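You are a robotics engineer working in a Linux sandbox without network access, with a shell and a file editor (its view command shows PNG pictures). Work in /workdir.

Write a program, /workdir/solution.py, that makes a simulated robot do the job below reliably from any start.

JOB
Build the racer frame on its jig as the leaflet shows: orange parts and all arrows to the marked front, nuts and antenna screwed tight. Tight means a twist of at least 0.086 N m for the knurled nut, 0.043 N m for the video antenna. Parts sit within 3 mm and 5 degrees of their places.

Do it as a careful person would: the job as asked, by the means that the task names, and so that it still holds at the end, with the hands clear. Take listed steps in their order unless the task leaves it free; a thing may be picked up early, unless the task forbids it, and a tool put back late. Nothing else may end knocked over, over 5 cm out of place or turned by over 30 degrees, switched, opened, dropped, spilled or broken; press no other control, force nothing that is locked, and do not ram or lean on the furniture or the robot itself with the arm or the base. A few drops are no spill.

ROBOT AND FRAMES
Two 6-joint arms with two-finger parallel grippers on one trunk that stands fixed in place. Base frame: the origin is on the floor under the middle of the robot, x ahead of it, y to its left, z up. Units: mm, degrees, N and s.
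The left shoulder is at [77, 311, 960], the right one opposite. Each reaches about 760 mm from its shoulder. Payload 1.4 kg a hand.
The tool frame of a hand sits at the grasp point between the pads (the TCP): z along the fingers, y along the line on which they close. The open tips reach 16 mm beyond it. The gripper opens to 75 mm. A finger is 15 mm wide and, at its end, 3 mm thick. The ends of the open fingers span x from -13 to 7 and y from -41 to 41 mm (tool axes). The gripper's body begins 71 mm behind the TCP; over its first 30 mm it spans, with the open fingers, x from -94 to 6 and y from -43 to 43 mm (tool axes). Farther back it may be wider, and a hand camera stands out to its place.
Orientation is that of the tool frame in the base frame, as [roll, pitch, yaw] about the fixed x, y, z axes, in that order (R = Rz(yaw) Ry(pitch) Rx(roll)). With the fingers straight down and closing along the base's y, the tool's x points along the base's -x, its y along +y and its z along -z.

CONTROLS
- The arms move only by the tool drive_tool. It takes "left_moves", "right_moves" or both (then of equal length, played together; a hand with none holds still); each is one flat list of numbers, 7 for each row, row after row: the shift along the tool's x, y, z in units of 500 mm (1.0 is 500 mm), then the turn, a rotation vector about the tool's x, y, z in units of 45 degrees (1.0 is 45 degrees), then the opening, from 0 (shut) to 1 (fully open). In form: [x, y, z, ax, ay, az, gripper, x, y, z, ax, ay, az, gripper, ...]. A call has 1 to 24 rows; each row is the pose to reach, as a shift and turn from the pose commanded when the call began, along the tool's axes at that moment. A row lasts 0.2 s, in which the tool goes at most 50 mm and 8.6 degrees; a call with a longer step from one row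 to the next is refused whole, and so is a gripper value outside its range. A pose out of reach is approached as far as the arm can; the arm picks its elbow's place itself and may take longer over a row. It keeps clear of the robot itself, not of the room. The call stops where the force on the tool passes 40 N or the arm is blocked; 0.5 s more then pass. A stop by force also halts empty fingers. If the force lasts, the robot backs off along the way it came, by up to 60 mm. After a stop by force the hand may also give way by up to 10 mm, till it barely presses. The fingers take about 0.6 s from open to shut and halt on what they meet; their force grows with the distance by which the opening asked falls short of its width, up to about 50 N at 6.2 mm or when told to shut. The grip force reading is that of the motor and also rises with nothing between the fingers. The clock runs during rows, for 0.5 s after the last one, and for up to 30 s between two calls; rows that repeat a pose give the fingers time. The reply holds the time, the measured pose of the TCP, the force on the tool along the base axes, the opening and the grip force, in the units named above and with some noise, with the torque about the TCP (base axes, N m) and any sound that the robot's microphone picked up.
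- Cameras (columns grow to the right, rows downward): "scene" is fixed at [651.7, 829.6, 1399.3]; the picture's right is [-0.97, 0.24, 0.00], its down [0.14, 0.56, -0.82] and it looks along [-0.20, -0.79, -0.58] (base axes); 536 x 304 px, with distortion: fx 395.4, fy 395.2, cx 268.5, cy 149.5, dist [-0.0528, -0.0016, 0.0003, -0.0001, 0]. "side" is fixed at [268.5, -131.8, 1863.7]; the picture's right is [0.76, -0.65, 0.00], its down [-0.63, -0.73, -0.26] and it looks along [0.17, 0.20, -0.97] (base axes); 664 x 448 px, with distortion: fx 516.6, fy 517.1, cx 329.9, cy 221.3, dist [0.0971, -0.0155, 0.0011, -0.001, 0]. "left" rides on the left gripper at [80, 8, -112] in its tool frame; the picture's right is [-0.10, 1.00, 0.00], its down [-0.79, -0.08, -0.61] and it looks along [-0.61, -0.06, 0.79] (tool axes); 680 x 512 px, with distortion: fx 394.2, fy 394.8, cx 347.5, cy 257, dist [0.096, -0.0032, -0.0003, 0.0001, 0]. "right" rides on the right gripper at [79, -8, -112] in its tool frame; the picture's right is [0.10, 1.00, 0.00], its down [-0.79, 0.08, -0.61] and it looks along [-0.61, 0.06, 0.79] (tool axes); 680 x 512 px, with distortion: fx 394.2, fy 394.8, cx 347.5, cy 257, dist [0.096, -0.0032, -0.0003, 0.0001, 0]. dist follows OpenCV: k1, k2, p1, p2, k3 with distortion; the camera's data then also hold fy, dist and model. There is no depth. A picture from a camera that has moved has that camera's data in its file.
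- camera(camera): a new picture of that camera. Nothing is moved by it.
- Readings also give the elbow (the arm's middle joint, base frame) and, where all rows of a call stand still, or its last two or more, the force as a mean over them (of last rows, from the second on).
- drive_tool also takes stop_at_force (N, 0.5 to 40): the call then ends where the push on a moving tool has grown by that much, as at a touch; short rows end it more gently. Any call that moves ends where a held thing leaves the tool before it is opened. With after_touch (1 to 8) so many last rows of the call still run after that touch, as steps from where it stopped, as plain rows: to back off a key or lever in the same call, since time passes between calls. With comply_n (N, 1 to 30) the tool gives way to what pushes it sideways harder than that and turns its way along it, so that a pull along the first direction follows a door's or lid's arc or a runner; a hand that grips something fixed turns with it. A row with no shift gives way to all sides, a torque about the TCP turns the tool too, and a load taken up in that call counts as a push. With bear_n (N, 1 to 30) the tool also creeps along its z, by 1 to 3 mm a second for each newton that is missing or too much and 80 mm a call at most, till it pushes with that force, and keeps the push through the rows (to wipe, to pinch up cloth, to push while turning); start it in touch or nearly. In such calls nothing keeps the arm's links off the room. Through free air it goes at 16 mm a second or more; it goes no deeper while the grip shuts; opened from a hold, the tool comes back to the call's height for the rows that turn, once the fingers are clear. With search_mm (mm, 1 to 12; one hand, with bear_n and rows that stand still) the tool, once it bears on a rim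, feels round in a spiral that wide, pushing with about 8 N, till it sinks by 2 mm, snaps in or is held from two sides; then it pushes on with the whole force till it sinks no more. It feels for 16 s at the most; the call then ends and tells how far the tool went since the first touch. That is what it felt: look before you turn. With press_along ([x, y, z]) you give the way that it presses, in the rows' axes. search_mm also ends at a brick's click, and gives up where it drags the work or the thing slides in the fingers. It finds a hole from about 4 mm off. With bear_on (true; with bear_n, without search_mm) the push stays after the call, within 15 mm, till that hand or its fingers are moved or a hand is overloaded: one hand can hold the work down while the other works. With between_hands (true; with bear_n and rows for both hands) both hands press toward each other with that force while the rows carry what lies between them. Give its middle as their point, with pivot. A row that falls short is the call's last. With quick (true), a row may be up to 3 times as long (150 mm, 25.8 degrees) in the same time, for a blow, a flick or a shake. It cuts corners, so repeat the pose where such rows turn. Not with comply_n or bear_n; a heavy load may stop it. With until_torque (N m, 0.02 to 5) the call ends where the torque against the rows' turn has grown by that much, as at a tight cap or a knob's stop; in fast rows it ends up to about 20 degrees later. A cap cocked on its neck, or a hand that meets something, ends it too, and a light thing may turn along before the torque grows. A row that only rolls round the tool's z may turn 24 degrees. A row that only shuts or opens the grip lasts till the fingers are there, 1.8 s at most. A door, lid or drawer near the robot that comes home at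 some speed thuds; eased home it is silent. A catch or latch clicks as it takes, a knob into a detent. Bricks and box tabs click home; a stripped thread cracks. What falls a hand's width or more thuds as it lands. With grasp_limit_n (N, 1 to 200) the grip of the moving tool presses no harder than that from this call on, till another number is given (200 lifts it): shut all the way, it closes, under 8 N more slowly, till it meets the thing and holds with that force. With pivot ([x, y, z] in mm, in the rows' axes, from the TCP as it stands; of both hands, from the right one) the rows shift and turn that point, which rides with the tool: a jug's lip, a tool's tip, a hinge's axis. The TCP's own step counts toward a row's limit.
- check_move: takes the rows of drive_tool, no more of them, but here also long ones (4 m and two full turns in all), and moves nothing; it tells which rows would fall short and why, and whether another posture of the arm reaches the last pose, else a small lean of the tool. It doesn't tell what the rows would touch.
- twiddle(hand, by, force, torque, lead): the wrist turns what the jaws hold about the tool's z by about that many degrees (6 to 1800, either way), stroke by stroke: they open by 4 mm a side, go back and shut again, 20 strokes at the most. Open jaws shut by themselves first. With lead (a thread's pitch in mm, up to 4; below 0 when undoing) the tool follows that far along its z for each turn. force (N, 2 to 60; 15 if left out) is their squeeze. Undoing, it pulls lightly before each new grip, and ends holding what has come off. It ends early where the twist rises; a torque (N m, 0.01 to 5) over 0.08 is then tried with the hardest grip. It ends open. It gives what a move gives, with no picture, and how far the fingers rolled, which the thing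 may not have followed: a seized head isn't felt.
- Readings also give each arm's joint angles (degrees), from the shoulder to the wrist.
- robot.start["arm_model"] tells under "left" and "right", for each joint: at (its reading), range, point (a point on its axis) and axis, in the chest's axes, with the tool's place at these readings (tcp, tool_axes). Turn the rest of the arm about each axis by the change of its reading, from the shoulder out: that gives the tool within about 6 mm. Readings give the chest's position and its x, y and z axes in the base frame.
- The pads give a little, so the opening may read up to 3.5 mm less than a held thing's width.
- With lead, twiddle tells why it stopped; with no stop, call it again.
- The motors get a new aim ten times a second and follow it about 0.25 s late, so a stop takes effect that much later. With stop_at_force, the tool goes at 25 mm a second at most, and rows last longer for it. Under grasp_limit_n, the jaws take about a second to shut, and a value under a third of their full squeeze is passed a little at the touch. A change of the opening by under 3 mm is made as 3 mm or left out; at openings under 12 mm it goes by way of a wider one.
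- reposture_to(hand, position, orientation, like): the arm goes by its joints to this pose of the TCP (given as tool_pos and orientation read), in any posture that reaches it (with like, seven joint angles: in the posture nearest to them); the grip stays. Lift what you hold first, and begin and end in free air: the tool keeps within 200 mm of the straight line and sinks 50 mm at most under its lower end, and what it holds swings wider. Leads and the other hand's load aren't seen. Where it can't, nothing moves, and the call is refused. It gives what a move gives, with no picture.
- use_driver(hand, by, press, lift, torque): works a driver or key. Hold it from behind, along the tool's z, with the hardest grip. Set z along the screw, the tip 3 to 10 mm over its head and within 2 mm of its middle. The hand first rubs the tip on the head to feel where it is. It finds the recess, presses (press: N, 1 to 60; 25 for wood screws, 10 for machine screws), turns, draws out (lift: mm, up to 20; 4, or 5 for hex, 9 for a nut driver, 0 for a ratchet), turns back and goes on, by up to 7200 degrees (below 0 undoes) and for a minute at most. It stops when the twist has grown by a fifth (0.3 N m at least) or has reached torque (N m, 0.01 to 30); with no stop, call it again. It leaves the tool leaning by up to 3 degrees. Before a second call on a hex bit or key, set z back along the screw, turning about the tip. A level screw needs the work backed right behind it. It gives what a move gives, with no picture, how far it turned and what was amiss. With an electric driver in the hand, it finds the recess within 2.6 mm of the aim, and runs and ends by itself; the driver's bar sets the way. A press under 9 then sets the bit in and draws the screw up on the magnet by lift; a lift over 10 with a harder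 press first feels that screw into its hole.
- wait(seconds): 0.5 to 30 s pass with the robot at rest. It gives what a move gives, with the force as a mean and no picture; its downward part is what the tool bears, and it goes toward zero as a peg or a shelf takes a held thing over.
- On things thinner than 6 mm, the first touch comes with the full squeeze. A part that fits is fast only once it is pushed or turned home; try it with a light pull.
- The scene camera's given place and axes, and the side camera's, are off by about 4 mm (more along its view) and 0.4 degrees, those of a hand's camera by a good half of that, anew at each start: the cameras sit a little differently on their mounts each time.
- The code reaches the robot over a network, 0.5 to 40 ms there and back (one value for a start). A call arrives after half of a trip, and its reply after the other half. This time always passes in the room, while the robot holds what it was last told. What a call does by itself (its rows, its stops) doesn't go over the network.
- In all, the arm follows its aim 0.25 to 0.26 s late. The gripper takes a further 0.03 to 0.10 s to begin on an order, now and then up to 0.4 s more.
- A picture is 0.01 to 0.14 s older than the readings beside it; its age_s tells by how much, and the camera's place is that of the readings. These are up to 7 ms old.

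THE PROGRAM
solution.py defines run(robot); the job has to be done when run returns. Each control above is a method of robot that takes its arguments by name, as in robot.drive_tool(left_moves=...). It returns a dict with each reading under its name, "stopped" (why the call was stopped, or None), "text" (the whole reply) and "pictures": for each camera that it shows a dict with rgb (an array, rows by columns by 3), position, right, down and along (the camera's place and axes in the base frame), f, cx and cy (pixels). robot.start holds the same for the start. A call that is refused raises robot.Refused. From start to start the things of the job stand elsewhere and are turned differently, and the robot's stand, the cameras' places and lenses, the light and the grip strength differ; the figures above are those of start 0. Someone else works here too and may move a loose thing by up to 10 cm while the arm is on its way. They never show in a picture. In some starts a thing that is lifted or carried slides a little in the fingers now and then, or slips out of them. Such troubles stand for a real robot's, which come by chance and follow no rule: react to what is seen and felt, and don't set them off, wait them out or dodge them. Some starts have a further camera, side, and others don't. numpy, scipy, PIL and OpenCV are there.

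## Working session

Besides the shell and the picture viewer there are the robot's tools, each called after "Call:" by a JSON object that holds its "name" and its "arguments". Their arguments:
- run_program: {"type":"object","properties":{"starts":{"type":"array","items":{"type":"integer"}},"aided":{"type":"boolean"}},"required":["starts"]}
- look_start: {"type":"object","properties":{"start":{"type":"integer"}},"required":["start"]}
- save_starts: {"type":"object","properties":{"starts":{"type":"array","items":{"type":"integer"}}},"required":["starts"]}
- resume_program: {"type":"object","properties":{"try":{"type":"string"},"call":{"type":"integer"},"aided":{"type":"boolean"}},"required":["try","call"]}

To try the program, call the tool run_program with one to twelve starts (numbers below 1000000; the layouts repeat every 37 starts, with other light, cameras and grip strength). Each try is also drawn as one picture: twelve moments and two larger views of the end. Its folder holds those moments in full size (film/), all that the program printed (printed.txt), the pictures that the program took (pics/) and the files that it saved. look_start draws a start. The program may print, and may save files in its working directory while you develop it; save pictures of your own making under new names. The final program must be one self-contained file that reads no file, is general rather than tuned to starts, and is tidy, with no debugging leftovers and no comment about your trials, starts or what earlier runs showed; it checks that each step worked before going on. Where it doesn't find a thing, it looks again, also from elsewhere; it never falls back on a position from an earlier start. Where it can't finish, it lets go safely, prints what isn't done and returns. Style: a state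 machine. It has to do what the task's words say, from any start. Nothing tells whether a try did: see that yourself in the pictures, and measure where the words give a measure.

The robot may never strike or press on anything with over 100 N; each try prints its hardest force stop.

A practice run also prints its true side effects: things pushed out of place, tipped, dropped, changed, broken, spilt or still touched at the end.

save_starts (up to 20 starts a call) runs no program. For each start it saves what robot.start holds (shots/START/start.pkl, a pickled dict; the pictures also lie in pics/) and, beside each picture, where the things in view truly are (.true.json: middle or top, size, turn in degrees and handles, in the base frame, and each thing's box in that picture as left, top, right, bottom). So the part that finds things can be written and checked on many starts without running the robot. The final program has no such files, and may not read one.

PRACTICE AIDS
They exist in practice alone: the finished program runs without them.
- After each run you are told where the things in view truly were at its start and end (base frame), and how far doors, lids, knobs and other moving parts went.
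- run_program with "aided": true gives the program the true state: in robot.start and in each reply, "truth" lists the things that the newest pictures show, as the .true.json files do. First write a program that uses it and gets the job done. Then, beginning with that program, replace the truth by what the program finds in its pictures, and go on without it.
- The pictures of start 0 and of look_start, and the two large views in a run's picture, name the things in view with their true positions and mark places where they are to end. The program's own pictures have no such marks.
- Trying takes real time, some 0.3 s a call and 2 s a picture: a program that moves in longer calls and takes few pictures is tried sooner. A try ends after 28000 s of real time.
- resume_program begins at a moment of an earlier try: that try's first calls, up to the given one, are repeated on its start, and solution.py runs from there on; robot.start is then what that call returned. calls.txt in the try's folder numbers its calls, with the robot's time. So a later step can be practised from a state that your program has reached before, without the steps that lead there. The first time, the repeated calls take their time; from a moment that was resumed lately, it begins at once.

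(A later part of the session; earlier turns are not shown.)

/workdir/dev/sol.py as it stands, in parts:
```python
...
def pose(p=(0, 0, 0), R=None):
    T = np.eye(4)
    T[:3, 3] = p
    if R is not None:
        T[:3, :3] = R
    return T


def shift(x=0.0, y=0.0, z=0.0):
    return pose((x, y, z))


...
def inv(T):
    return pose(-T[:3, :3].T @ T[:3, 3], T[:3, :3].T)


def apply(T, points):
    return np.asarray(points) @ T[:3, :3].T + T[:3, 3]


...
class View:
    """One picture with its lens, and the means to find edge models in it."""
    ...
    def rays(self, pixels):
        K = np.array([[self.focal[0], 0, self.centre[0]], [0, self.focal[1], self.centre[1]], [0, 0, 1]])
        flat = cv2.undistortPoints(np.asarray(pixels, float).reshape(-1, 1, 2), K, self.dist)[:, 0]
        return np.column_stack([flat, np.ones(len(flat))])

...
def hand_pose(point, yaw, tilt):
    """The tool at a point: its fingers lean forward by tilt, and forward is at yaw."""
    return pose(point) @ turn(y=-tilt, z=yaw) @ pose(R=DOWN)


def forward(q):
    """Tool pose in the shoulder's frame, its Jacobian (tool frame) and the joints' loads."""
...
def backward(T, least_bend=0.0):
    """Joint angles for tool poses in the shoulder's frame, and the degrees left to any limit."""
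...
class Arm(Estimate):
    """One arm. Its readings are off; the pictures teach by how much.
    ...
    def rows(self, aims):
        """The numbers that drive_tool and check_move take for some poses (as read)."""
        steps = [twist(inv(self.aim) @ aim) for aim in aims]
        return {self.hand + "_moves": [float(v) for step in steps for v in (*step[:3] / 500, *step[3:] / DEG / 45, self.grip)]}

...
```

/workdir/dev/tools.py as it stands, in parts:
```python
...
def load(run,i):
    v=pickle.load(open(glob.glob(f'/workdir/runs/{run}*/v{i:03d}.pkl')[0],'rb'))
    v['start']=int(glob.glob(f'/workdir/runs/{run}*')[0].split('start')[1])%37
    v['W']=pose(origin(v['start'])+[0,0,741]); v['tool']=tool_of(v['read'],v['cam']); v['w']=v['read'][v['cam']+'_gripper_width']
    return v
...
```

```bash
cd /workdir; cat src/75_skills.py src/80_job.py
```

```text
# ---------------------------------------------------------------- skills

SQUEEZE = 25


def fly(arm, path, grip=None):
    """Brings a hand along a way through free air."""
    if not arm.move(path, grip, hold=1):
        raise Trouble("the hand was stopped on its way")
    arm.off(path[-1], np.zeros((1, 3)))  #D
    arm.retrim(0.25)


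def park(world, arm):
    rest = hand_pose(apply(arm.stand, (200, 167 if arm.hand == "left" else -167, 15)), 0, 0)
    if norm(arm.tool[:3, 3] - rest[:3, 3]) > 70:
        fly(arm, route(world, arm, rest))


def travel(world, arm, goal, grip=None):
    """Brings a hand to a pose, after sending the other one away if that is near its way."""
    path = route(world, arm, goal, False)
    way = path + [raised(goal, -40)]
    apart = arm.spacing(way, max(arm.opening, grip or 0)).min()
    if apart < ARMS_APART or apart < 2 * ARMS_APART and arm.meets_other(way):
        park(world, arm.other)
    fly(arm, path, grip)


def watch(world, arm, work, points):
    """Posts the idle arm where it sees some points while this one works in some poses."""
    idle = arm.other
    for post in lookouts(world, idle, work, points)[:12]:
        there = norm(post[:3, 3] - idle.tool[:3, 3]) < 1 and angle_between(post, idle.tool) < 1
        path = [post] if there else route(world, idle, post)
        nearer = pose(10 * unit((post[:3, 3] - work[0][:3, 3]) * [1, 1, 0]))
        note('  watch way', idle.spacing(path, OPEN).min())  #D
        if not idle.meets_other(path, [nearer @ T for T in work]):
            if not there:
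                fly(idle, path, OPEN)
            return
    park(world, idle)
    raise Trouble("the other hand finds no place to watch from")


def rise(arm, mm, grip=None):
    """Goes straight up, or as nearly so as the arm reaches."""
    start = arm.tool
    path = [within_reach(arm, T) for T in straight(start, raised(start, mm), 14)]
    return arm.move([T for T in path if T is not None] or [start], grip)


def moved(kind, A, B):
    """The farthest that any point of a thing lies apart in two poses."""
    points = kind.cloud[::9] if kind.twin else kind.cloud[::9] * [0, 0, 1]
    return np.linalg.norm(apply(A, points) - apply(B, points), axis=1).max()


def reach_for(world, thing, move):
    """Brings the open fingers round a thing. Tells whether it still lay where it was planned for."""
    arm, planned = move.arm, thing.T
    grasp = inv(planned) @ move.tool
    hover = within_reach(arm, raised(move.tool, 40))
    travel(world, arm, hover, move.opening)
    for height in (40, 14, 0):
        if height < 40:
            arm.settle(raised(thing.T @ grasp, height), 1.0 if height == 0 else 2, 0.8 if height == 0 else 3)
        world.look(arm, wanted=thing)
        if not thing.lying or moved(thing.kind, thing.T, planned) > (3 if height else 5):
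            rise(arm, 40 - height)
            return False
    sideways, height = arm.off(thing.T @ grasp, np.zeros((1, 3)))
    if sideways > 1.3 or abs(height) > 1.1:
        arm.settle(thing.T @ grasp, 1.0, 0.8)
    return True


def grip(world, arm, thing, width):
    """Shuts the fingers on a thing and lifts it a little."""
    arm.jaws(0, 5, grasp_limit_n=SQUEEZE)
    note('gripped', thing.kind.name, arm.opening, 'for', width)  #D
    if not width - 5 < arm.opening < width + 2.5:
        arm.jaws(width + 10)
        raise Trouble(f"the {thing.kind.name} is not rightly between the fingers")
    thing.set(inv(arm.tool) @ thing.T, carry(spread(1.0, 1.5), pose(thing.kind.middle)))
    thing.holder, thing.width, thing.goal, arm.held = arm, width, None, thing
    rise(arm, 25)
    world.look(arm)
    check_hold(arm)


def check_hold(arm):
    thing = arm.held
    if thing and arm.opening < thing.width - 6:
        thing.lose()
        raise Trouble(f"the {thing.kind.name} has slipped out")


def let_go(world, arm, opening, T=None):
    """Opens the fingers; the thing is then taken to lie at T, or where it is."""
    thing = arm.held
    T = thing.place if T is None else T
    thing.set(T, doubt_about(T, thing.kind.middle, [1, 1, 1], [1, 1, 1.5]))
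    thing.holder = arm.held = None
    arm.jaws(opening)


def set_down(world, thing, move):
    arm, place = move.arm, move.place
    travel(world, arm, raised(place @ inv(thing.T), 20))
    check_hold(arm)
    world.look(arm)
    low = apply(inv(place @ inv(thing.T)), apply(place, thing.kind.middle) * [1, 1, 0])[None]
    arm.settle(raised(place @ inv(thing.T), 6), 2, 2, 3, low)
    arm.settle(raised(place @ inv(thing.T), 0.3), 2, 0.9, 3, low)
    let_go(world, arm, move.detail, place)
    rise(arm, 40)
    world.look(arm, wanted=thing)


class Fitting:
    """Brings a held thing down over its pins, watched by both hands' cameras.

    The frame lies loose in its jig and tips at a light push on one pin. So the holes are
    lined up in free air, dipped only a little, and go deeper once the pictures show them on.
    """

    def __init__(self, world, thing, seat):
        self.world, self.thing, self.seat, self.arm = world, thing, seat, thing.holder
        self.rest = world.frame.T
        self.tips, self.levels = pin_tips(thing, seat)
        self.seen = False

    def tool_at(self, height):
        return raised(self.rest @ self.seat, height) @ inv(self.thing.T)

    def holes(self):
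        return apply(self.thing.T, self.thing.kind.holes)

    def gauge(self, level):
        """For the holes that meet their pins at a level: the worst miss, and the depth on them."""
        d = (apply(inv(self.world.frame.T) @ self.thing.place, self.thing.kind.holes) - self.tips)[np.abs(self.levels - level) < 1]
        note('  gauge', level, d.mean(0), 'worst', np.linalg.norm(d[:, :2], axis=1).max(), 'frame', twist(inv(self.rest) @ self.world.frame.T) * [1, 1, 1, 57, 57, 57], self.seen)  #D
        return np.linalg.norm(d[:, :2], axis=1).max(), -d[:, 2].mean()

    def look(self, touched):
        world = self.world
        if touched:
            world.disturb(1.5)
        fits = world.look(self.arm, self.arm.other)
        check_hold(self.arm)
        self.seen = world.frame in fits and fits[world.frame].share > SEEN_WELL
        if self.seen and self.gauge(self.levels.max())[1] < -1:
            self.rest = world.frame.T

    def approach(self):
        world, arm, first = self.world, self.arm, self.levels.max()
        travel(world, arm, self.tool_at(first + 12))
        check_hold(arm)
        part = apply(raised(self.rest @ self.seat, first), thin(self.thing.kind.cloud, 40))
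        pins = apply(self.rest, np.vstack([self.tips - down * UP for down in np.linspace(0, 12, 24 // len(self.tips))]))
        watch(world, arm, [self.tool_at(h) for h in (first, 0, first + 30)], np.vstack([part, pins]))
        self.look(False)

    def line_up(self, level, touched):
        for _ in range(4):
            self.arm.settle(self.tool_at(level + 3.5), 0.6, 1.5, 5, self.holes())
            self.look(touched)
            miss, depth = self.gauge(level)
            if miss < 0.75 and self.seen:
                break
            touched = depth > -1

    def dip(self, level):
        """Dips the holes onto their pins. Tells whether they went on."""
        for _ in range(3):
            self.arm.retrim(np.array([0.6, 0.6, 1, 0.3, 0.3, 0.3]))
            self.lower(level - 3)
            self.look(True)
            miss, depth = self.gauge(level)
            if self.seen and depth > 1.4 and miss < 1.4:
                return True
            if miss > 1.1 or angle_between(self.rest, self.world.frame.T) > 2:
                break
        note('not engaged')  #D
        return False

    def lower(self, height):
        if not self.arm.move([self.tool_at(height)], mm=8, degrees=2):
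            raise Trouble(f"the {self.thing.kind.name} ran into something")
        return self.arm.off(self.tool_at(height), self.holes())

    def enter(self, level):
        for attempt in range(6):
            self.line_up(level, attempt > 0 or level < self.levels.max() - 1)
            if self.dip(level):
                return
            self.lower(level + 7)
        raise Trouble(f"the {self.thing.kind.name} does not go onto its pins")

    def slide(self, start, end):
        for height in np.linspace(start, end, 2 + int(abs(start - end) / 9))[1:]:
            self.arm.retrim(np.array([0.5, 0.5, 0.3, 0.3, 0.3, 0.3]))
            self.lower(height)
        self.look(True)
        self.gauge(self.levels.min())

    def run(self, release):
        self.approach()
        first, last = self.levels.max(), self.levels.min()
        self.enter(first)
        if last < first - 1:
            self.enter(last)
        self.slide(last - 3, release)


# ---------------------------------------------------------------- the job

def seat_of_motor(x, y):
    return shift(80 * x, 80 * y, 20) @ turn(z=math.degrees(math.atan2(y, x)))


STEPS = ([("blue", seat_of_motor(1, y)) for y in (-1, 1)] + [("orange", seat_of_motor(-1, y)) for y in (-1, 1)]
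         + [("clamp", shift(z=25)), ("speed", shift(z=27)), ("flight", shift(z=35)),
            ("tail", shift(OUTER, 0, 20)), ("cage", shift(-OUTER, 0, 20)), ("top", shift(z=51))]
         + [("nut", shift(x * OUTER, y * OUTER, 53)) for x in (1, -1) for y in (1, -1)]
         + [("antenna", shift(OUTER + STUD[0], 0, 51.6))])
SURVEY = [(1, 0, 0), (1, 0, -250), (1, -160, -270), (0, 0, 0), (0, -50, 230), (0, -140, 60)]
SEARCH = np.array(list(itertools.product((-140, 10), range(-330, 331, 132))), float)


class Builder:
    """The job as a state machine: each state does one thing and returns the next state."""

    def __init__(self, robot):
        self.world = World(robot)
        self.steps = list(STEPS)
        self.thing = self.move = None
        self.lookups = []
        self.troubles = self.searches = 0

    def run(self, state):
        while state:
            checkpoint(self, state)  #D
            try:
                state = state()
            except Trouble as trouble:
                note('TROUBLE', trouble)  #D
                self.troubles += 1
                state = self.recover if self.troubles < 6 else None

    def view(self, arm, x, y, distance=300, wanted=None):
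        tool = viewpoint(arm, (x, y, 0), distance)
        if tool is not None:
            travel(self.world, arm, tool, OPEN)
            self.world.look(arm, wanted=wanted)

    def survey(self):
        for side, x, y in SURVEY:
            self.view(self.world.arms[side], x, y)
        return self.choose

    def choose(self):
        """Plans the next carry."""
        if not self.steps:
            return self.finish
        world, (key, seat) = self.world, self.steps[0]
        free = [t for t in world.things if t.kind is world.kinds[key] and t.goal is None]
        known = [t for t in free if t.holder] or [t for t in free if t is self.thing and t.lying] or [t for t in free if t.lying]
        if not known:
            self.thing = free[0]
            return self.search
        self.lookups, self.searches = [], 0
        plans = [(plan(world, thing, world.frame.T @ seat), thing) for thing in known[:2]]
        plans = [(move, thing) for move, thing in plans if move]
        if not plans:
            raise Trouble(f"there is no way to bring the {known[0].kind.name} to its place")
        self.move, self.thing = min(plans, key=lambda p: p[0].cost)
        tell_plan(self)  #D
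        if self.thing.lying:
            return self.fetch
        return self.mount if self.move.station.seat else self.put_down

    def search(self):
        """Looks for the thing where it was last, then ever farther from there."""
        if not self.lookups:
            self.searches += 1
            if self.searches > 3:
                return None
            last = np.array([-80, -200]) if self.thing.last is None else self.thing.last[:2]
            spots = SEARCH + RNG.uniform(-25, 25, SEARCH.shape)
            self.lookups = [last] + sorted(spots, key=lambda spot: norm(spot - last))
        x, y = self.lookups.pop(0)
        arm = min(self.world.arms, key=lambda a: abs(a.stand[1, 3] - y) + RNG.uniform(0, 150))
        self.view(arm, x, y, RNG.uniform(230, 290), self.thing)
        return self.choose

    def fetch(self):
        if reach_for(self.world, self.thing, self.move):
            grip(self.world, self.move.arm, self.thing, self.thing.kind.widths[self.move.grasp])
        return self.choose

    def put_down(self):
        set_down(self.world, self.thing, self.move)
        return self.choose

    def mount(self):
        world, thing, arm = self.world, self.thing, self.move.arm
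        seat = inv(world.frame.T) @ self.move.place
        Fitting(world, thing, seat).run(self.move.detail)
        let_go(world, arm, thing.width + 5, world.frame.T @ seat)
        thing.goal = seat
        rise(arm, entry_height(thing, seat)[0] + 10)
        world.disturb(1.0)
        world.look(arm, arm.other, wanted=thing)
        note('SEATED', thing.kind.name, twist(inv(world.frame.T @ seat) @ thing.T) * [1, 1, 1, 57, 57, 57], 'frame', twist(world.frame.T) * [1, 1, 1, 57, 57, 57])  #D
        self.steps.pop(0)
        self.troubles = 0
        return self.choose

    def recover(self):
        for arm in self.world.arms:
            if arm.tool[2, 3] < 100:
                rise(arm, 40)
                self.world.look(arm)
        return self.choose

    def finish(self):
        for arm in self.world.arms:
            park(self.world, arm)


def run(robot):
    builder = Builder(robot)
    builder.run(builder.survey)
```

```bash
cd /workdir; cat dev/hook.py dev/s.sh dev/m.py dev/rp.py dev/fake.py dev/build.py dev/x_why.py; cat dev/cfg.json; ls runs; df -h . | tail -1
```

```text
import pickle,os,time,json,traceback
class Spy:
    def __init__(s,robot): s.r=robot;s.start=robot.start;s.Refused=robot.Refused;s.truth=None;s.all={}
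    def __getattr__(s,name):
        f=getattr(s.r,name)
        def call(**k):
            r=f(**k);NOTE['calls']+=1;NOTE['t']=r.get('t',NOTE['t'])
            if r.get('truth') and name=='camera': 
                s.truth=r['truth']
                for t in s.truth:
                    s.all={k:v for k,v in s.all.items() if not(v['name']==t['name'] and (t['name'][:3] not in('ora','blu','knu') or norm(np.array(v['centre'])-t['centre'])<12))};s.all[t['name'],tuple(t['centre'])]=t
            if name!='camera':
                extra=[l for l in r.get('text','').split('\n') if l and not l.startswith(('left_','right_','chest','t:','left joints allow','right joints allow','every row is','truth'))]
                if extra: note('  REPLY',name,' | '.join(extra)[:330])
            if name=='camera' and CFG.get('raw',1): RAW[k['camera']]=r['pictures'][k['camera']]
            return r
        return call
RAW={}
CFG=json.load(open('/workdir/dev/cfg.json'))
class P(pickle.Pickler):
    def persistent_id(s,o):
        if isinstance(o,Spy) or type(o).__name__=='NoRobot': return ('robot',)
        if isinstance(o,type) and globals().get(o.__name__) is o: return ('cls',o.__name__)
        if isinstance(o,Kind) and o.name!='bottom plate': return ('kind',o.name)
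        if isinstance(o,Station): return ('none',)
class U(pickle.Unpickler):
    def persistent_load(s,p):
        if p[0]=='robot': return s.robot
        if p[0]=='cls': return globals()[p[1]]
        if p[0]=='none': return None
        return [k for k in s.kinds.values() if k.name==p[1]][0]
def load_state(path,robot):
    u=U(open(path,'rb'));u.robot=robot;u.kinds=all_kinds();return u.load()
def checkpoint(builder,state):
    note('STATE',state.__name__,'wall',round(time.time()-T0),'cpu',round(time.process_time()))
    if state.__name__ in CFG.get('keep',('choose','screw')): P(open(f"ck{NOTE['calls']:04d}.pkl",'wb')).dump((builder,state.__name__,FILM['n']))
    if NOTE['calls']>CFG.get('max_calls',1e9) or len(STEPS)-len(builder.steps)>=CFG.get('max_steps',99) or os.path.exists('stop') or os.path.exists('/workdir/stop') or time.time()-T0>CFG.get('max_wall',1e9): raise KeyboardInterrupt
_look=World.look
def look(self,*arms,wanted=None):
    if CFG.get('raw',1):
        import io;b=io.BytesIO();P(b).dump((self,arms,wanted))
    n=FILM['n'];RAW.clear();out=_look(self,*arms,wanted=wanted)
    if CFG.get('raw',1):
        import zlib
        pics={k:{**p,'rgb':cv2.imencode('.png',p['rgb'])[1]} for k,p in RAW.items()}
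        pickle.dump((zlib.compress(b.getvalue(),1),pics,self.robot.truth),open(f'l{n:03d}.pkl','wb'))
    return out
World.look=look
Builder.defaults=dict(lookups=[])
def run(robot):
    global T0;T0=time.time()
    spy=Spy(robot);NOTE['file']=open('log.txt','w');FILM['dir']='.'
    try:
        if robot.start.get('t',0)>0:
            path=CFG['resume'];builder,name,FILM['n']=load_state(path,spy);NOTE['calls']=int(path[-8:-4]);state=getattr(builder,name);builder.__dict__.update({**Builder.defaults,**builder.__dict__})
        else: builder=Builder(spy);state=builder.survey
        if 'prepare' in globals(): state=prepare(builder,state) or state
        builder.run(state)
    except KeyboardInterrupt: print('halted')
    except Exception: note(traceback.format_exc());print(traceback.format_exc()[-600:])
    note('END');print('steps left',len(builder.steps))
def trace(arm,aims):
    with open('trace.txt','a') as f: f.write(json.dumps([NOTE['calls'],arm.hand,[backward(a)[0].round(6).tolist() for a in [arm.aim]+list(aims)],backward(arm.read)[0].round(6).tolist(),arm.force.tolist(),arm.torque.tolist(),NOTE['t'],arm.held is not None])+'\n')
TK={'orange motor arm':((-44,0,20),0),'blue motor arm':((-44,0,20),0),'arm clamp':((0,0,1),90),'top plate':((0,0,2),90),'speed controller':((0,0,4),90),'flight controller':((0,0,4),90),'knurled nut':((0,0,5),0),'camera cage':((-19.7,0,15.3),90),'tail mount':((18.2,0,19.4),90),'video antenna':((0,0,27),90),'bottom plate':((0,0,40),90)}
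def truth_report(world,truth,org):
    out=[]
    for th in world.lying():
        c,yaw=TK[th.kind.name];p=apply(th.T,c);ts=[t for t in truth or [] if t['name']==th.kind.name]
        if ts:
            t=min(ts,key=lambda t:norm(np.array(t['centre'])-org-p));d=p-(np.array(t['centre'])-org)
            out.append(f"{th.kind.name[:6]} {d[0]:.1f},{d[1]:.1f},{d[2]:.1f}"+(f",{wrap((heading(th.T)-t['yaw']-yaw)*360/th.kind.twin)*th.kind.twin/360:.0f}d" if th.kind.twin else '')+(f" tilt{t['tilt']}/{lean(th.T):.0f}" if t['tilt'] or lean(th.T)>2 else ''))
    return '; '.join(out)
_choose=Builder.choose
def choose(self):
    st=int(os.getcwd().split('start')[1])%37
    org=np.array(json.load(open('/workdir/dev/origins.json'))[st])
    if self.world.robot.truth: note('TRUTH',truth_report(self.world,list(self.world.robot.all.values()),org),'| missing',[t.kind.name for t in self.world.missing()])
    if CFG.get('survey_only'): raise KeyboardInterrupt
    return _choose(self)
Builder.choose=choose
for d in /workdir/runs/$1*; do echo == $d; grep "PLAN\|SEATED\|TROUBLE\|engaged\|stopped\|REPLY\|gone\|not placed\|END\|Error\|jumped\|NOTE" $d/log.txt | grep -v "held > .*seat" | cut -c1-${2:-170} | head -${3:-30}; grep STATE $d/log.txt | tail -1; done
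import sys,cv2,numpy as np,glob
# usage: m.py rundir cols scale idx[:x0,y0,x1,y1]...
run=glob.glob(f'/workdir/runs/{sys.argv[1]}*')[0];cols=int(sys.argv[2]);sc=float(sys.argv[3]);ims=[];crop=None
for a in sys.argv[4:]:
    if ':' in a: a,c=a.split(':');crop=list(map(int,c.split(','))) if c else None
    im=cv2.imread(f'{run}/f{int(a):03d}.jpg')
    if crop: im=im[crop[1]:crop[3],crop[0]:crop[2]]
    im=cv2.resize(im,None,fx=sc,fy=sc,interpolation=cv2.INTER_CUBIC if sc>1 else cv2.INTER_AREA)
    if crop: cv2.putText(im,a,(3,14),0,.5,(0,255,255))
    ims.append(im)
H=max(i.shape[0] for i in ims);W=max(i.shape[1] for i in ims)
ims=[cv2.copyMakeBorder(i,0,H-i.shape[0],0,W-i.shape[1],0) for i in ims]
while len(ims)%cols: ims.append(ims[0]*0)
cv2.imwrite('/workdir/view/m.png',np.vstack([np.hstack(ims[i:i+cols]) for i in range(0,len(ims),cols)]))
"""replay of saved looks"""
import sys,glob,pickle,io,zlib,types,os,time
import numpy as np
src=open('/workdir/dev/sol.py').read()+open('/workdir/dev/hook.py').read().replace('World.look=look','').replace('def checkpoint','def _checkpoint')
exec(compile(src,'sol','exec'),globals())
from rect0 import origin
_K=all_kinds()
class NoRobot:
    def camera(s,camera): return {'pictures':{camera:s.pic[camera]}}
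def rundir(r): return glob.glob(f'/workdir/runs/{r}*')[0]
def load_look(r,n):
    b,pic,truth=pickle.load(open(f'{rundir(r)}/l{n:03d}.pkl','rb'));pic={k:{**p,'rgb':cv2.imdecode(p['rgb'],1)} for k,p in pic.items()}
    u=U(io.BytesIO(zlib.decompress(b)));u.robot=NoRobot();u.robot.pic=pic;u.robot.truth=truth;u.kinds=_K
    w,arm,wanted=u.load();w.board=board_shape();return w,arm,wanted
def load_ck(r,n):
    u=U(open(f'{rundir(r)}/ck{n:04d}.pkl','rb'));u.robot=NoRobot();u.kinds=_K;return u.load()[0]
from ba import *
import sol;sol.NOTE['print']=0
class R: pass
KEY={'orange motor arm':'orange','blue motor arm':'blue','arm clamp':'clamp','top plate':'top','speed controller':'speed','flight controller':'flight','knurled nut':'nut','camera cage':'cage','tail mount':'tail','video antenna':'antenna'}
_k=all_kinds();sol.all_kinds=lambda:_k
def fake_world(s):
    r=R();r.start=pickle.load(open(f'/workdir/shots/{s}/start.pkl','rb'));o=origin(s)+[0,0,741]
    sol.find_board=lambda r:pose(o);w=World(r)
    for t in truth_things(s):
        if t['name'] not in KEY: continue
        kind=w.kinds[KEY[t['name']]];e,c,yaw=KINDS[t['name']];th=[x for x in w.things if x.kind is kind and x.T is None]
        if not th: continue
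        rest=kind.rests[1 if t['tilt']>60 else 0];c=np.array(c,float)
        T=pose(np.array(t['centre'])-o)@turn(z=t['yaw']+yaw)@pose(R=rest[:3,:3])@pose(-c)
        low=apply(T,kind.cloud)[:,2].min();lv=min([0,-11,support(apply(T,kind.cloud))],key=lambda z:abs(z-low))
        th[0].set(raised(T,lv-low),spread(.3,.3))
    return w
def tdesc(T):
    y=T[:3,1];yaw=np.degrees(np.arctan2(-y[0],y[1]));f=np.array([np.cos(yaw*DEG),np.sin(yaw*DEG),0]);return f'y{yaw:.0f}t{np.degrees(np.arctan2(T[:3,2]@f,-T[2,2])):.0f}'
if __name__=='__main__':
  for s in map(int,sys.argv[1:]):
    w=fake_world(s);print('start',s,origin(s)[:2],[t.kind.name for t in w.missing()]);t0=time.time()
    for key,seat in STEPS:
        c=[t for t in w.things if t.kind is w.kinds[key] and t.goal is None and t.T is not None]
        if not c: continue
        th=c[0];out=''
        for n in range(5):
            m=plan(w,th,seat)
            if m is None: out+=' NONE';break
            G=th.kind.grasps[m.grasp];out+=f" [{m.cost:.1f} {m.arm.hand[0]} w{th.kind.widths[m.grasp]:.0f} {tdesc(m.tool)}>{tdesc(m.place@G)} "+(f"rel{m.detail}]" if m.station.seat else f"@{m.place[0,3]:.0f},{m.place[1,3]:.0f}]")
            th.T=m.place
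            if m.station.seat: break
        th.T=seat;th.goal=seat;print(f'  {key:7}',out)
    print('  time',round(time.time()-t0))
import glob,sys
src=''.join(open(f).read() for f in sorted(glob.glob('/workdir/src/*.py')))
hooks=open('/workdir/dev/note.py').read()
open('/workdir/dev/sol.py','w').write(src+hooks)
if sys.argv[1:]==['final']:
    open('/workdir/solution.py','w').write(''.join(l for l in src.splitlines(True) if not l.rstrip().endswith('#D')))
elif len(sys.argv)>1:
    open('/workdir/solution.py','w').write(src+hooks+''.join('\n\n'+open(f'/workdir/dev/{n}.py').read() for n in sys.argv[1:]))
def prepare(builder,state):
    w=builder.world;L,R=w.arms
    for a in w.arms: a.take(w.robot.start)
    chk=R.robot.r.check_move
    def ask(arm,T,tag):
        d=twist(inv(arm.aim)@T);r=chk(**{arm.hand+'_moves':[float(v) for v in [*(d[:3]/500),*(d[3:]/DEG/45),1.0]]});note(tag,r['text'][:400],list(r.keys()))
    goal=forward(np.radians([0.9,39.2,76.3,61.4,51.5,89.7]))[0]
    note('spacing',R.spacing([R.tool,R.true(goal)],75))
    for a in w.arms: note(a.hand,'true-read',a.tool[:3,3]-(a.stand@a.read)[:3,3])
    for f in (.05,.2,.5,1): ask(R,blend(R.aim,goal,f),f)
    for d in np.vstack([np.eye(3),-np.eye(3)]): ask(R,pose(d*20)@R.aim,d)
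    d=twist(inv(R.aim)@blend(R.aim,goal,.3));note(R.robot.drive_tool(right_moves=[float(v) for v in [*(d[:3]/500),*(d[3:]/DEG/45),1.0]])['text'])
    raise KeyboardInterrupt
{"max_steps":10,"max_wall":700,"resume":"/workdir/runs/014_start21/ck0337.pkl"}
003_start3
004_start21
005_start21
006_start21
007_start16
007_start24
007_start27
007_start34
008_start2
009_start0
009_start1
010_start0
010_start21
011_start0
012_start0
012_start10
012_start16
012_start21
013_start0
013_start1
014_start0
014_start10
014_start16
014_start21
015_start16
016_start21
/dev/vda        252G  3.5G   78G   5% /
```

```bash
cd /workdir; cat dev/note.py; grep -n "REPLY\|PLAN\|gone\|found\|route\|off" runs/016_start21/log.txt | cut -c1-260 | head -40; python3 dev/m.py 016 2 0.8 157 158 159 160
```

```text
np.set_printoptions(precision=2,suppress=True,linewidth=200)
NOTE={'file':None,'t':0,'calls':0}
def note(*a):
    s=' '.join(f'{x:.2f}' if isinstance(x,float) else str(x) for x in a)
    if NOTE['file']: NOTE['file'].write(f"[{NOTE['calls']} {NOTE['t']:.0f}] {s}\n");NOTE['file'].flush()
    elif NOTE.get('print',1): print(s)
FILM={'n':0,'dir':None}
def film(view,guesses,arm,world):
    if not FILM['dir']: return
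    im=cv2.resize(view.rgb[...,::-1],None,fx=1.5,fy=1.5,interpolation=cv2.INTER_CUBIC)
    for g in guesses:
        col=(255,255,0) if g.share>.55 else (0,255,255) if g.share>.36 else (255,0,255)
        for u,w in ((view.project(apply(g.T,g.edges[:,:3]))+.5)*1.5).astype(int):
            if 0<=u<im.shape[1] and 0<=w<im.shape[0]: im[w,u]=col
    im=np.ascontiguousarray(im[::-1,::-1]);cv2.putText(im,f"{FILM['n']} call {NOTE['calls']} {arm.hand}",(3,16),0,.55,(0,255,255))
    cv2.imwrite(f"{FILM['dir']}/f{FILM['n']:03d}.jpg",im,[1,92]);note('  film',FILM['n']);FILM['n']+=1
def checkpoint(builder,state): pass
def tdesc(T):
    y=T[:3,1];yaw=np.degrees(np.arctan2(-y[0],y[1]));f=np.array([np.cos(yaw*DEG),np.sin(yaw*DEG),0]);return f'y{yaw:.0f}t{np.degrees(np.arctan2(T[:3,2]@f,-T[2,2])):.0f}'
def tell_plan(b):
    m,th=b.move,b.thing;G=inv(th.T) if th.holder else th.kind.grasps[m.grasp]
    note('PLAN',th.kind.name,f"cost {m.cost:.1f} {m.arm.hand} G{G[:3,3].round(1)} "+(tdesc(m.tool)+f' open {m.opening}' if m.tool is not None else 'held')+f" > {tdesc(m.place@G)} "+(f"seat rel {m.detail}" if m.station.seat else f"@{m.place[0,3]:.0f},{m.place[1,3]:.0f}"))
def trace(arm,aims): pass
2:[337 0] PLAN tail mount cost 2.2 right G[25.   0.  27.4] y7t23 open 40.6 > y-0t24 seat rel 0.0
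4:[337 0]   route right to [-169.36 -331.83   68.45] spare 0.00 height 98.50 rows 22
5:[338 0]   REPLY check_move right hand would fall short: row 14 (row 14: the arm would meet the robot's body; short by 28.0 mm and 0.0 degrees; no clear posture reaches the last pose from here; it does with the tool turned by [-3.0, 15.0, 0.0] degrees about t
6:[339 381]   off [-0.74  0.73 -1.88] [ 0.09 -0.16  0.08] worst 1.04 trim [-0.39 -0.31 -3.19  0.03  0.32 -0.  ] F [-0.3  0.2  0.2]
9:[341 383]   REPLY drive_tool right hand out of reach, approached as far as the arm can: row 3 (row 3: the arm would meet the robot's body; short by 6.0 mm and 0.0 degrees)
10:[341 383]   off [-0.34  0.6  14.34] [-0.24  0.07  0.2 ] worst 0.69 trim [-0.21 -0.5  -2.72  0.    0.36 -0.02] F [0.2 0.6 0.2]
11:[342 384]   REPLY drive_tool right hand out of reach, approached as far as the arm can: row 1 (row 1: the arm would meet the robot's body; short by 5.0 mm and 0.0 degrees)
12:[342 384]   off [-0.44  0.6  14.24] [-0.24  0.07  0.2 ] worst 0.75 trim [ -0.    -0.92 -12.77   0.15   0.32  -0.14] F [0.7 0.3 0.4]
13:[343 385]   REPLY drive_tool right hand out of reach, approached as far as the arm can: row 1 (row 1: the arm would meet the robot's body; short by 3.0 mm and 0.0 degrees)
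14:[343 385]   off [-0.44  0.6  14.24] [-0.24  0.07  0.2 ] worst 0.75 trim [  0.28  -1.34 -16.     0.29   0.29  -0.26] F [ 0.  -0.3  0.8]
15:[344 386]   off [-1.13 -0.02 13.2 ] [0.15 0.45 0.1 ] worst 1.13 trim [  0.56  -1.76 -16.     0.44   0.25  -0.38] F [-0.1  0.9 -1.9]
16:[345 386]   off [-1.13 -0.02 13.21] [0.07 0.43 0.06] worst 1.13 trim [  1.33  -1.74 -16.     0.35  -0.02  -0.45] F [-0.2  0.2 -0.7]
17:[346 387]   off [-1.13 -0.02 13.21] [0.07 0.43 0.06] worst 1.13 trim [  2.09  -1.73 -16.     0.31  -0.27  -0.48] F [0.1 0.3 0.5]
19:[347 387]   gone tail mount
24:[348 390]   route right to [-208.63 -333.88  144.97] spare 0.00 height None rows 6
25:[349 392]   off [ 0.94  0.49 13.29] [0.24 0.11 0.29] worst 1.06 trim [  2.85  -1.71 -16.     0.27  -0.52  -0.52] F [-0.4  0.3 -0.6]
27:[350 392]   found tail mount [-194.08 -334.93    0.03] yaw 7.22 lean 0.17 share 0.79 0.78 1.00 dist 276.90
31:[350 392] PLAN tail mount cost 2.2 right G[25.   0.  27.4] y7t24 open 40.6 > y-0t24 seat rel 0.0
33:[350 392]   route right to [-169.15 -331.77   67.39] spare 0.00 height None rows 8
34:[351 395]   off [ 0.66  0.53 14.46] [ 0.02  0.   -0.29] worst 0.85 trim [  2.61  -1.84 -16.     0.21  -0.55  -0.59] F [ 0.6 -0.4  0.5]
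37:[353 397]   off [ 0.17 -0.44 16.1 ] [-0.29 -0.05 -0.18] worst 0.47 trim [  2.44  -1.97 -16.     0.2   -0.55  -0.52] F [0.  1.3 0.3]
38:[354 398]   off [ 0.17 -0.44 16.  ] [-0.29 -0.05 -0.18] worst 0.47 trim [  2.31  -1.66 -16.     0.37  -0.51  -0.41] F [-0.8  0.4 -1.2]
39:[355 399]   off [-0.73  0.55 15.07] [-0.06  0.19  0.24] worst 0.91 trim [  2.18  -1.36 -16.     0.54  -0.48  -0.3 ] F [-0.6  0.7  0.4]
40:[356 400]   off [-0.73  0.55 15.07] [-0.06  0.19  0.24] worst 0.91 trim [  2.67  -1.74 -16.     0.58  -0.59  -0.45] F [ 0.7  1.  -0.2]
41:[357 401]   off [ 0.16 -0.55 15.68] [ 0.16  0.03 -0.17] worst 0.57 trim [  3.16  -2.13 -16.     0.62  -0.71  -0.59] F [ 1.7  0.6 -0.3]
42:[358 402]   off [ 0.16 -0.65 15.59] [ 0.07  0.01 -0.22] worst 0.67 trim [  3.04  -1.74 -16.     0.52  -0.72  -0.49] F [ 0.8 -0.5 -1. ]
44:[359 402]   gone tail mount
49:[360 404]   route right to [-187.01 -331.94  101.95] spare 0.00 height None rows 4
50:[361 406]   off [ 0.78  1.04 16.33] [ 0.15 -0.07  0.36] worst 1.30 trim [  2.91  -1.28 -16.     0.48  -0.73  -0.36] F [-0.8  0.2 -0.3]
52:[362 406]   found tail mount [-194.09 -334.83    0.05] yaw 7.29 lean 0.18 share 0.80 0.82 1.00 dist 231.35
56:[362 406] PLAN tail mount cost 1.7 right G[25.   0.  27.4] y7t24 open 40.6 > y-0t24 seat rel 0.0
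58:[362 406]   route right to [-169.17 -331.63   67.4 ] spare 0.00 height None rows 6
59:[363 409]   off [ 0.   -0.24 15.05] [ 0.1   0.14 -0.03] worst 0.24 trim [  2.71  -1.54 -16.     0.44  -0.71  -0.45] F [-0.1  0.5 -0.9]
62:[365 411]   off [ 1.2   0.74 16.78] [-0.21 -0.1   0.17] worst 1.41 trim [  2.71  -1.48 -16.     0.41  -0.75  -0.44] F [-0.1 -0.4  0.9]
63:[366 412]   off [-0.69  0.02 15.74] [-0.18  0.21  0.11] worst 0.69 trim [  1.85  -2.   -16.     0.54  -0.68  -0.55] F [ 0.6 -0.6  0. ]
64:[367 413]   off [-1.    0.01 15.46] [ 0.06 -0.05  0.1 ] worst 1.00 trim [  2.32  -2.02 -16.     0.64  -0.81  -0.61] F [ 0.2  0.3 -0.7]
65:[368 414]   off [-0.61 -0.09 15.47] [ 0.07 -0.15  0.1 ] worst 0.61 trim [  3.01  -2.02 -16.     0.61  -0.77  -0.67] F [-1.  -0.5  0.4]
66:[369 415]   off [-0.61 -0.09 15.47] [ 0.07 -0.15  0.1 ] worst 0.61 trim [  3.42  -1.96 -16.     0.57  -0.68  -0.73] F [-0.4  0.3 -0.1]
67:[370 416]   off [ 0.62 -0.07 15.27] [ 0.13  0.16 -0.26] worst 0.62 trim [  3.83  -1.9  -16.     0.53  -0.59  -0.79] F [-1.2 -0.1  0.3]
69:[371 416]   gone tail mount
```

View /workdir/view/m.png

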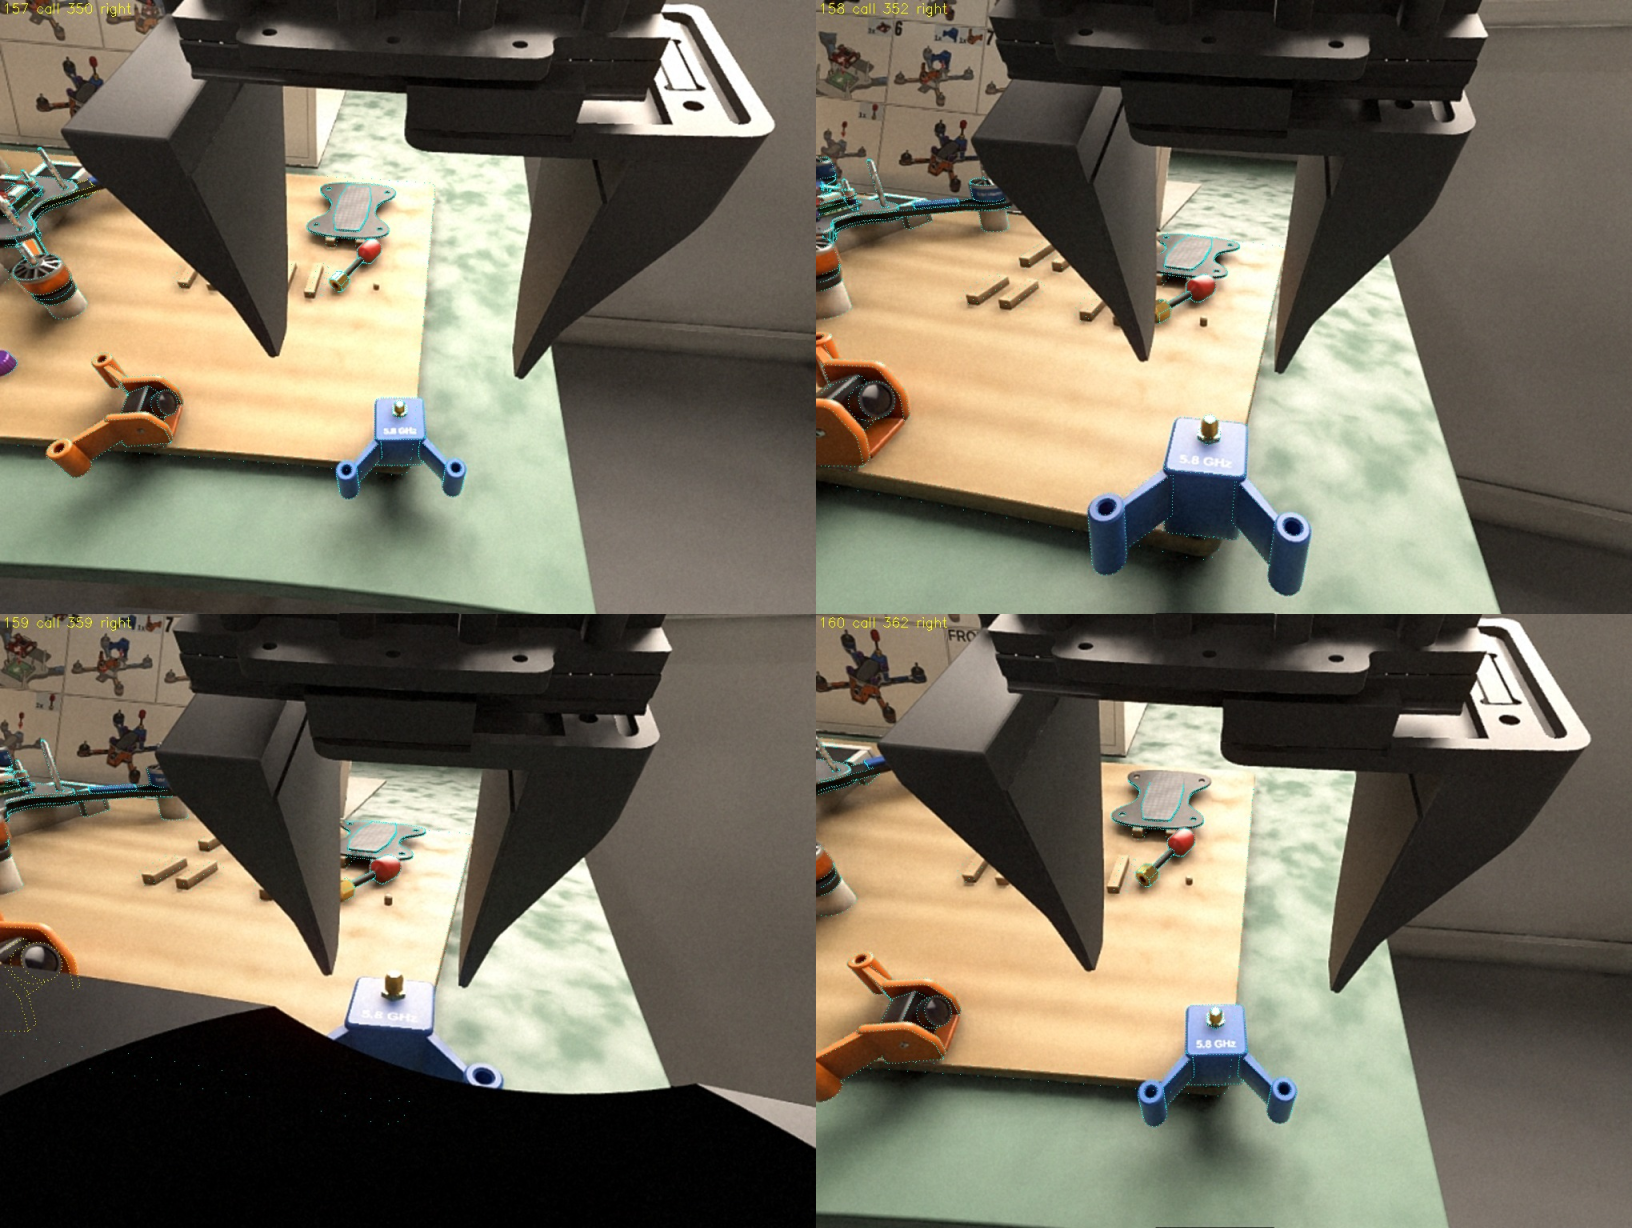

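View /workdir/start0/pics/000_scene.png

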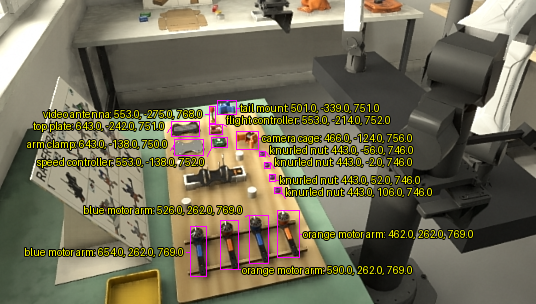

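```bash
cd /workdir; ls shots | tr '\n' ' '; ls shots/21 shots/21/pics; python3 -c "
import cv2,pickle,numpy as np
a=pickle.load(open('shots/21/start.pkl','rb'))
print(a['pictures'].keys())
ims=[cv2.resize(a['pictures'][k]['rgb'][...,::-1],None,fx=1.5,fy=1.5,interpolation=cv2.INTER_CUBIC) for k in a['pictures'] if k in('scene','side')]
b=pickle.load(open('shots/0/start.pkl','rb'))
ims+=[cv2.resize(b['pictures'][k]['rgb'][...,::-1],None,fx=1.5,fy=1.5,interpolation=cv2.INTER_CUBIC) for k in ('side',)]
H=max(i.shape[0] for i in ims)
cv2.imwrite('view/m.png',np.hstack([cv2.copyMakeBorder(i,0,H-i.shape[0],0,0,0) for i in ims[-2:]]))
"; grep "check_move" runs/016_start21/log.txt | head -3; sed -n 338,340p runs/016_start21/calls.txt | cut -c1-600
```

```text
0 1 10 11 12 13 14 15 16 17 18 19 2 20 21 22 23 24 25 26 27 28 29 3 30 31 32 33 34 35 36 4 5 6 7 8 9 shots/21:
pics
start.pkl

shots/21/pics:
000_left.json
000_left.png
000_left.true.json
000_right.json
000_right.png
000_right.true.json
000_scene.json
000_scene.png
000_scene.true.json
000_side.json
000_side.png
000_side.true.json
dict_keys(['scene', 'right', 'left', 'side'])
[338 0]   REPLY check_move right hand would fall short: row 14 (row 14: the arm would meet the robot's body; short by 28.0 mm and 0.0 degrees; no clear posture reaches the last pose from here; it does with the tool turned by [-3.0, 15.0, 0.0] degrees about the base axes)
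338 376.2 s check_move
339 381.3 s drive_tool
340 381.4 s camera
```

View /workdir/view/m.png

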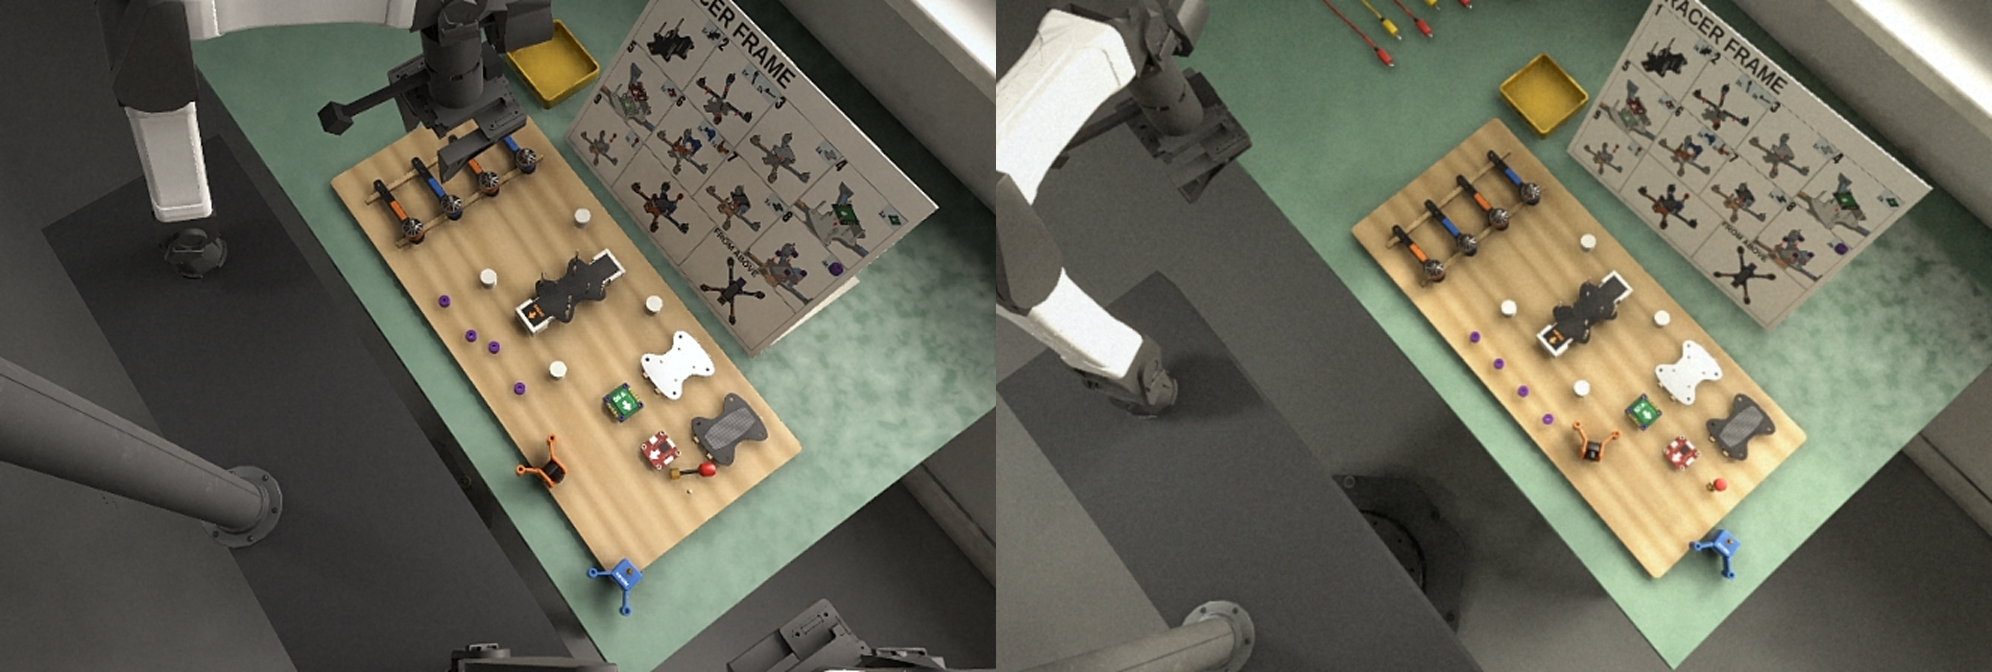

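```bash
cd /workdir; cat > dev/t31.py <<'E'
import sys;sys.path.insert(0,'dev')
from sol import *
import pickle
a=pickle.load(open('shots/21/start.pkl','rb'));b=pickle.load(open('shots/0/start.pkl','rb'))
def ray(p,uv):
    v=View(p);return v.given[:3,3],v.given[:3,:3]@v.rays([uv])[0]
def at(p,uv,z):
    o,d=ray(p,uv);return o+d*(z-o[2])/d[2]
for z in (800,820,840,860,880):
    print(z,at(a['pictures']['side'],(247/1.5,137/1.5),z),at(a['pictures']['side'],(43/1.5,230/1.5),z),at(b['pictures']['side'],((1158-996)/1.5,271/1.5),z),at(b['pictures']['scene'],(318,61),z),at(b['pictures']['scene'],(415,218),z))
cv2.imwrite('view/m.png',cv2.resize(b['pictures']['scene']['rgb'][:,250:,::-1],None,fx=3,fy=3,interpolation=cv2.INTER_CUBIC))
E
python3 dev/t31.py
```

```text
800 [196.39 449.72 800.  ] [-87.36 473.06 800.  ] [156.15 464.64 800.  ] [ 116.7  -533.18  800.  ] [205.15 323.13 800.  ]
820 [194.93 435.52 820.  ] [-83.07 458.39 820.  ] [158.27 453.42 820.  ] [ 134.55 -487.7   820.  ] [220.05 340.03 820.  ]
840 [193.47 421.33 840.  ] [-78.78 443.72 840.  ] [160.38 442.21 840.  ] [ 152.41 -442.22  840.  ] [234.95 356.93 840.  ]
860 [192.01 407.13 860.  ] [-74.49 429.06 860.  ] [162.49 430.99 860.  ] [ 170.26 -396.74  860.  ] [249.86 373.83 860.  ]
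880 [190.56 392.94 880.  ] [-70.2  414.39 880.  ] [164.6  419.78 880.  ] [ 188.12 -351.26  880.  ] [264.76 390.73 880.  ]
```

View /workdir/view/m.png

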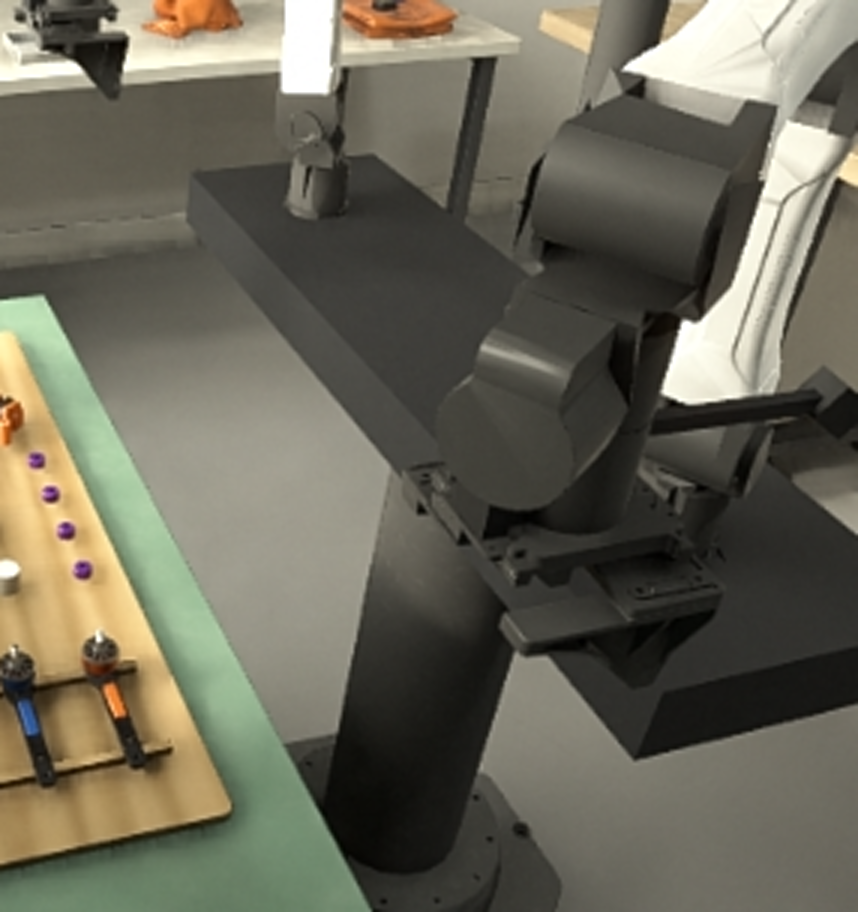

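```bash
cd /workdir; cat > dev/x_body.py <<'E'
def run(robot):
    import pickle,re
    arm=Arm(robot,'right',pose((0,0,0)));rng=np.random.default_rng(1);out=[]
    while len(out)<700:
        T=hand_pose((rng.uniform(220,400),rng.uniform(-420,100),rng.uniform(735,900)),rng.uniform(-100,100),rng.uniform(-20,90))
        R=inv(arm.shoulder)@T
        if backward(R)[1]<2: continue
        cam=apply(T,(79,-8,-112))
        if cam[0]>260 or cam[0]<110: continue
        qa,qb=backward(arm.aim)[0],backward(R)[0]
        hi=inv(arm.shoulder)@shift(70,0,60)@T
        if backward(hi)[1]<1: continue
        qh=backward(hi)[0]
        aims=[shift(z=0)@forward(qa+(qh-qa)*t)[0] for t in (.25,.5,.75,1)]+[R]
        try: r=robot.check_move(**arm.rows(aims))['text']
        except robot.Refused as e: r='REF '+str(e)
        out.append((T,r))
    pickle.dump(out,open('body.pkl','wb'))
E
python3 dev/build.py x_body; echo '{}' > dev/cfg.json
```

```text
(no output)
```

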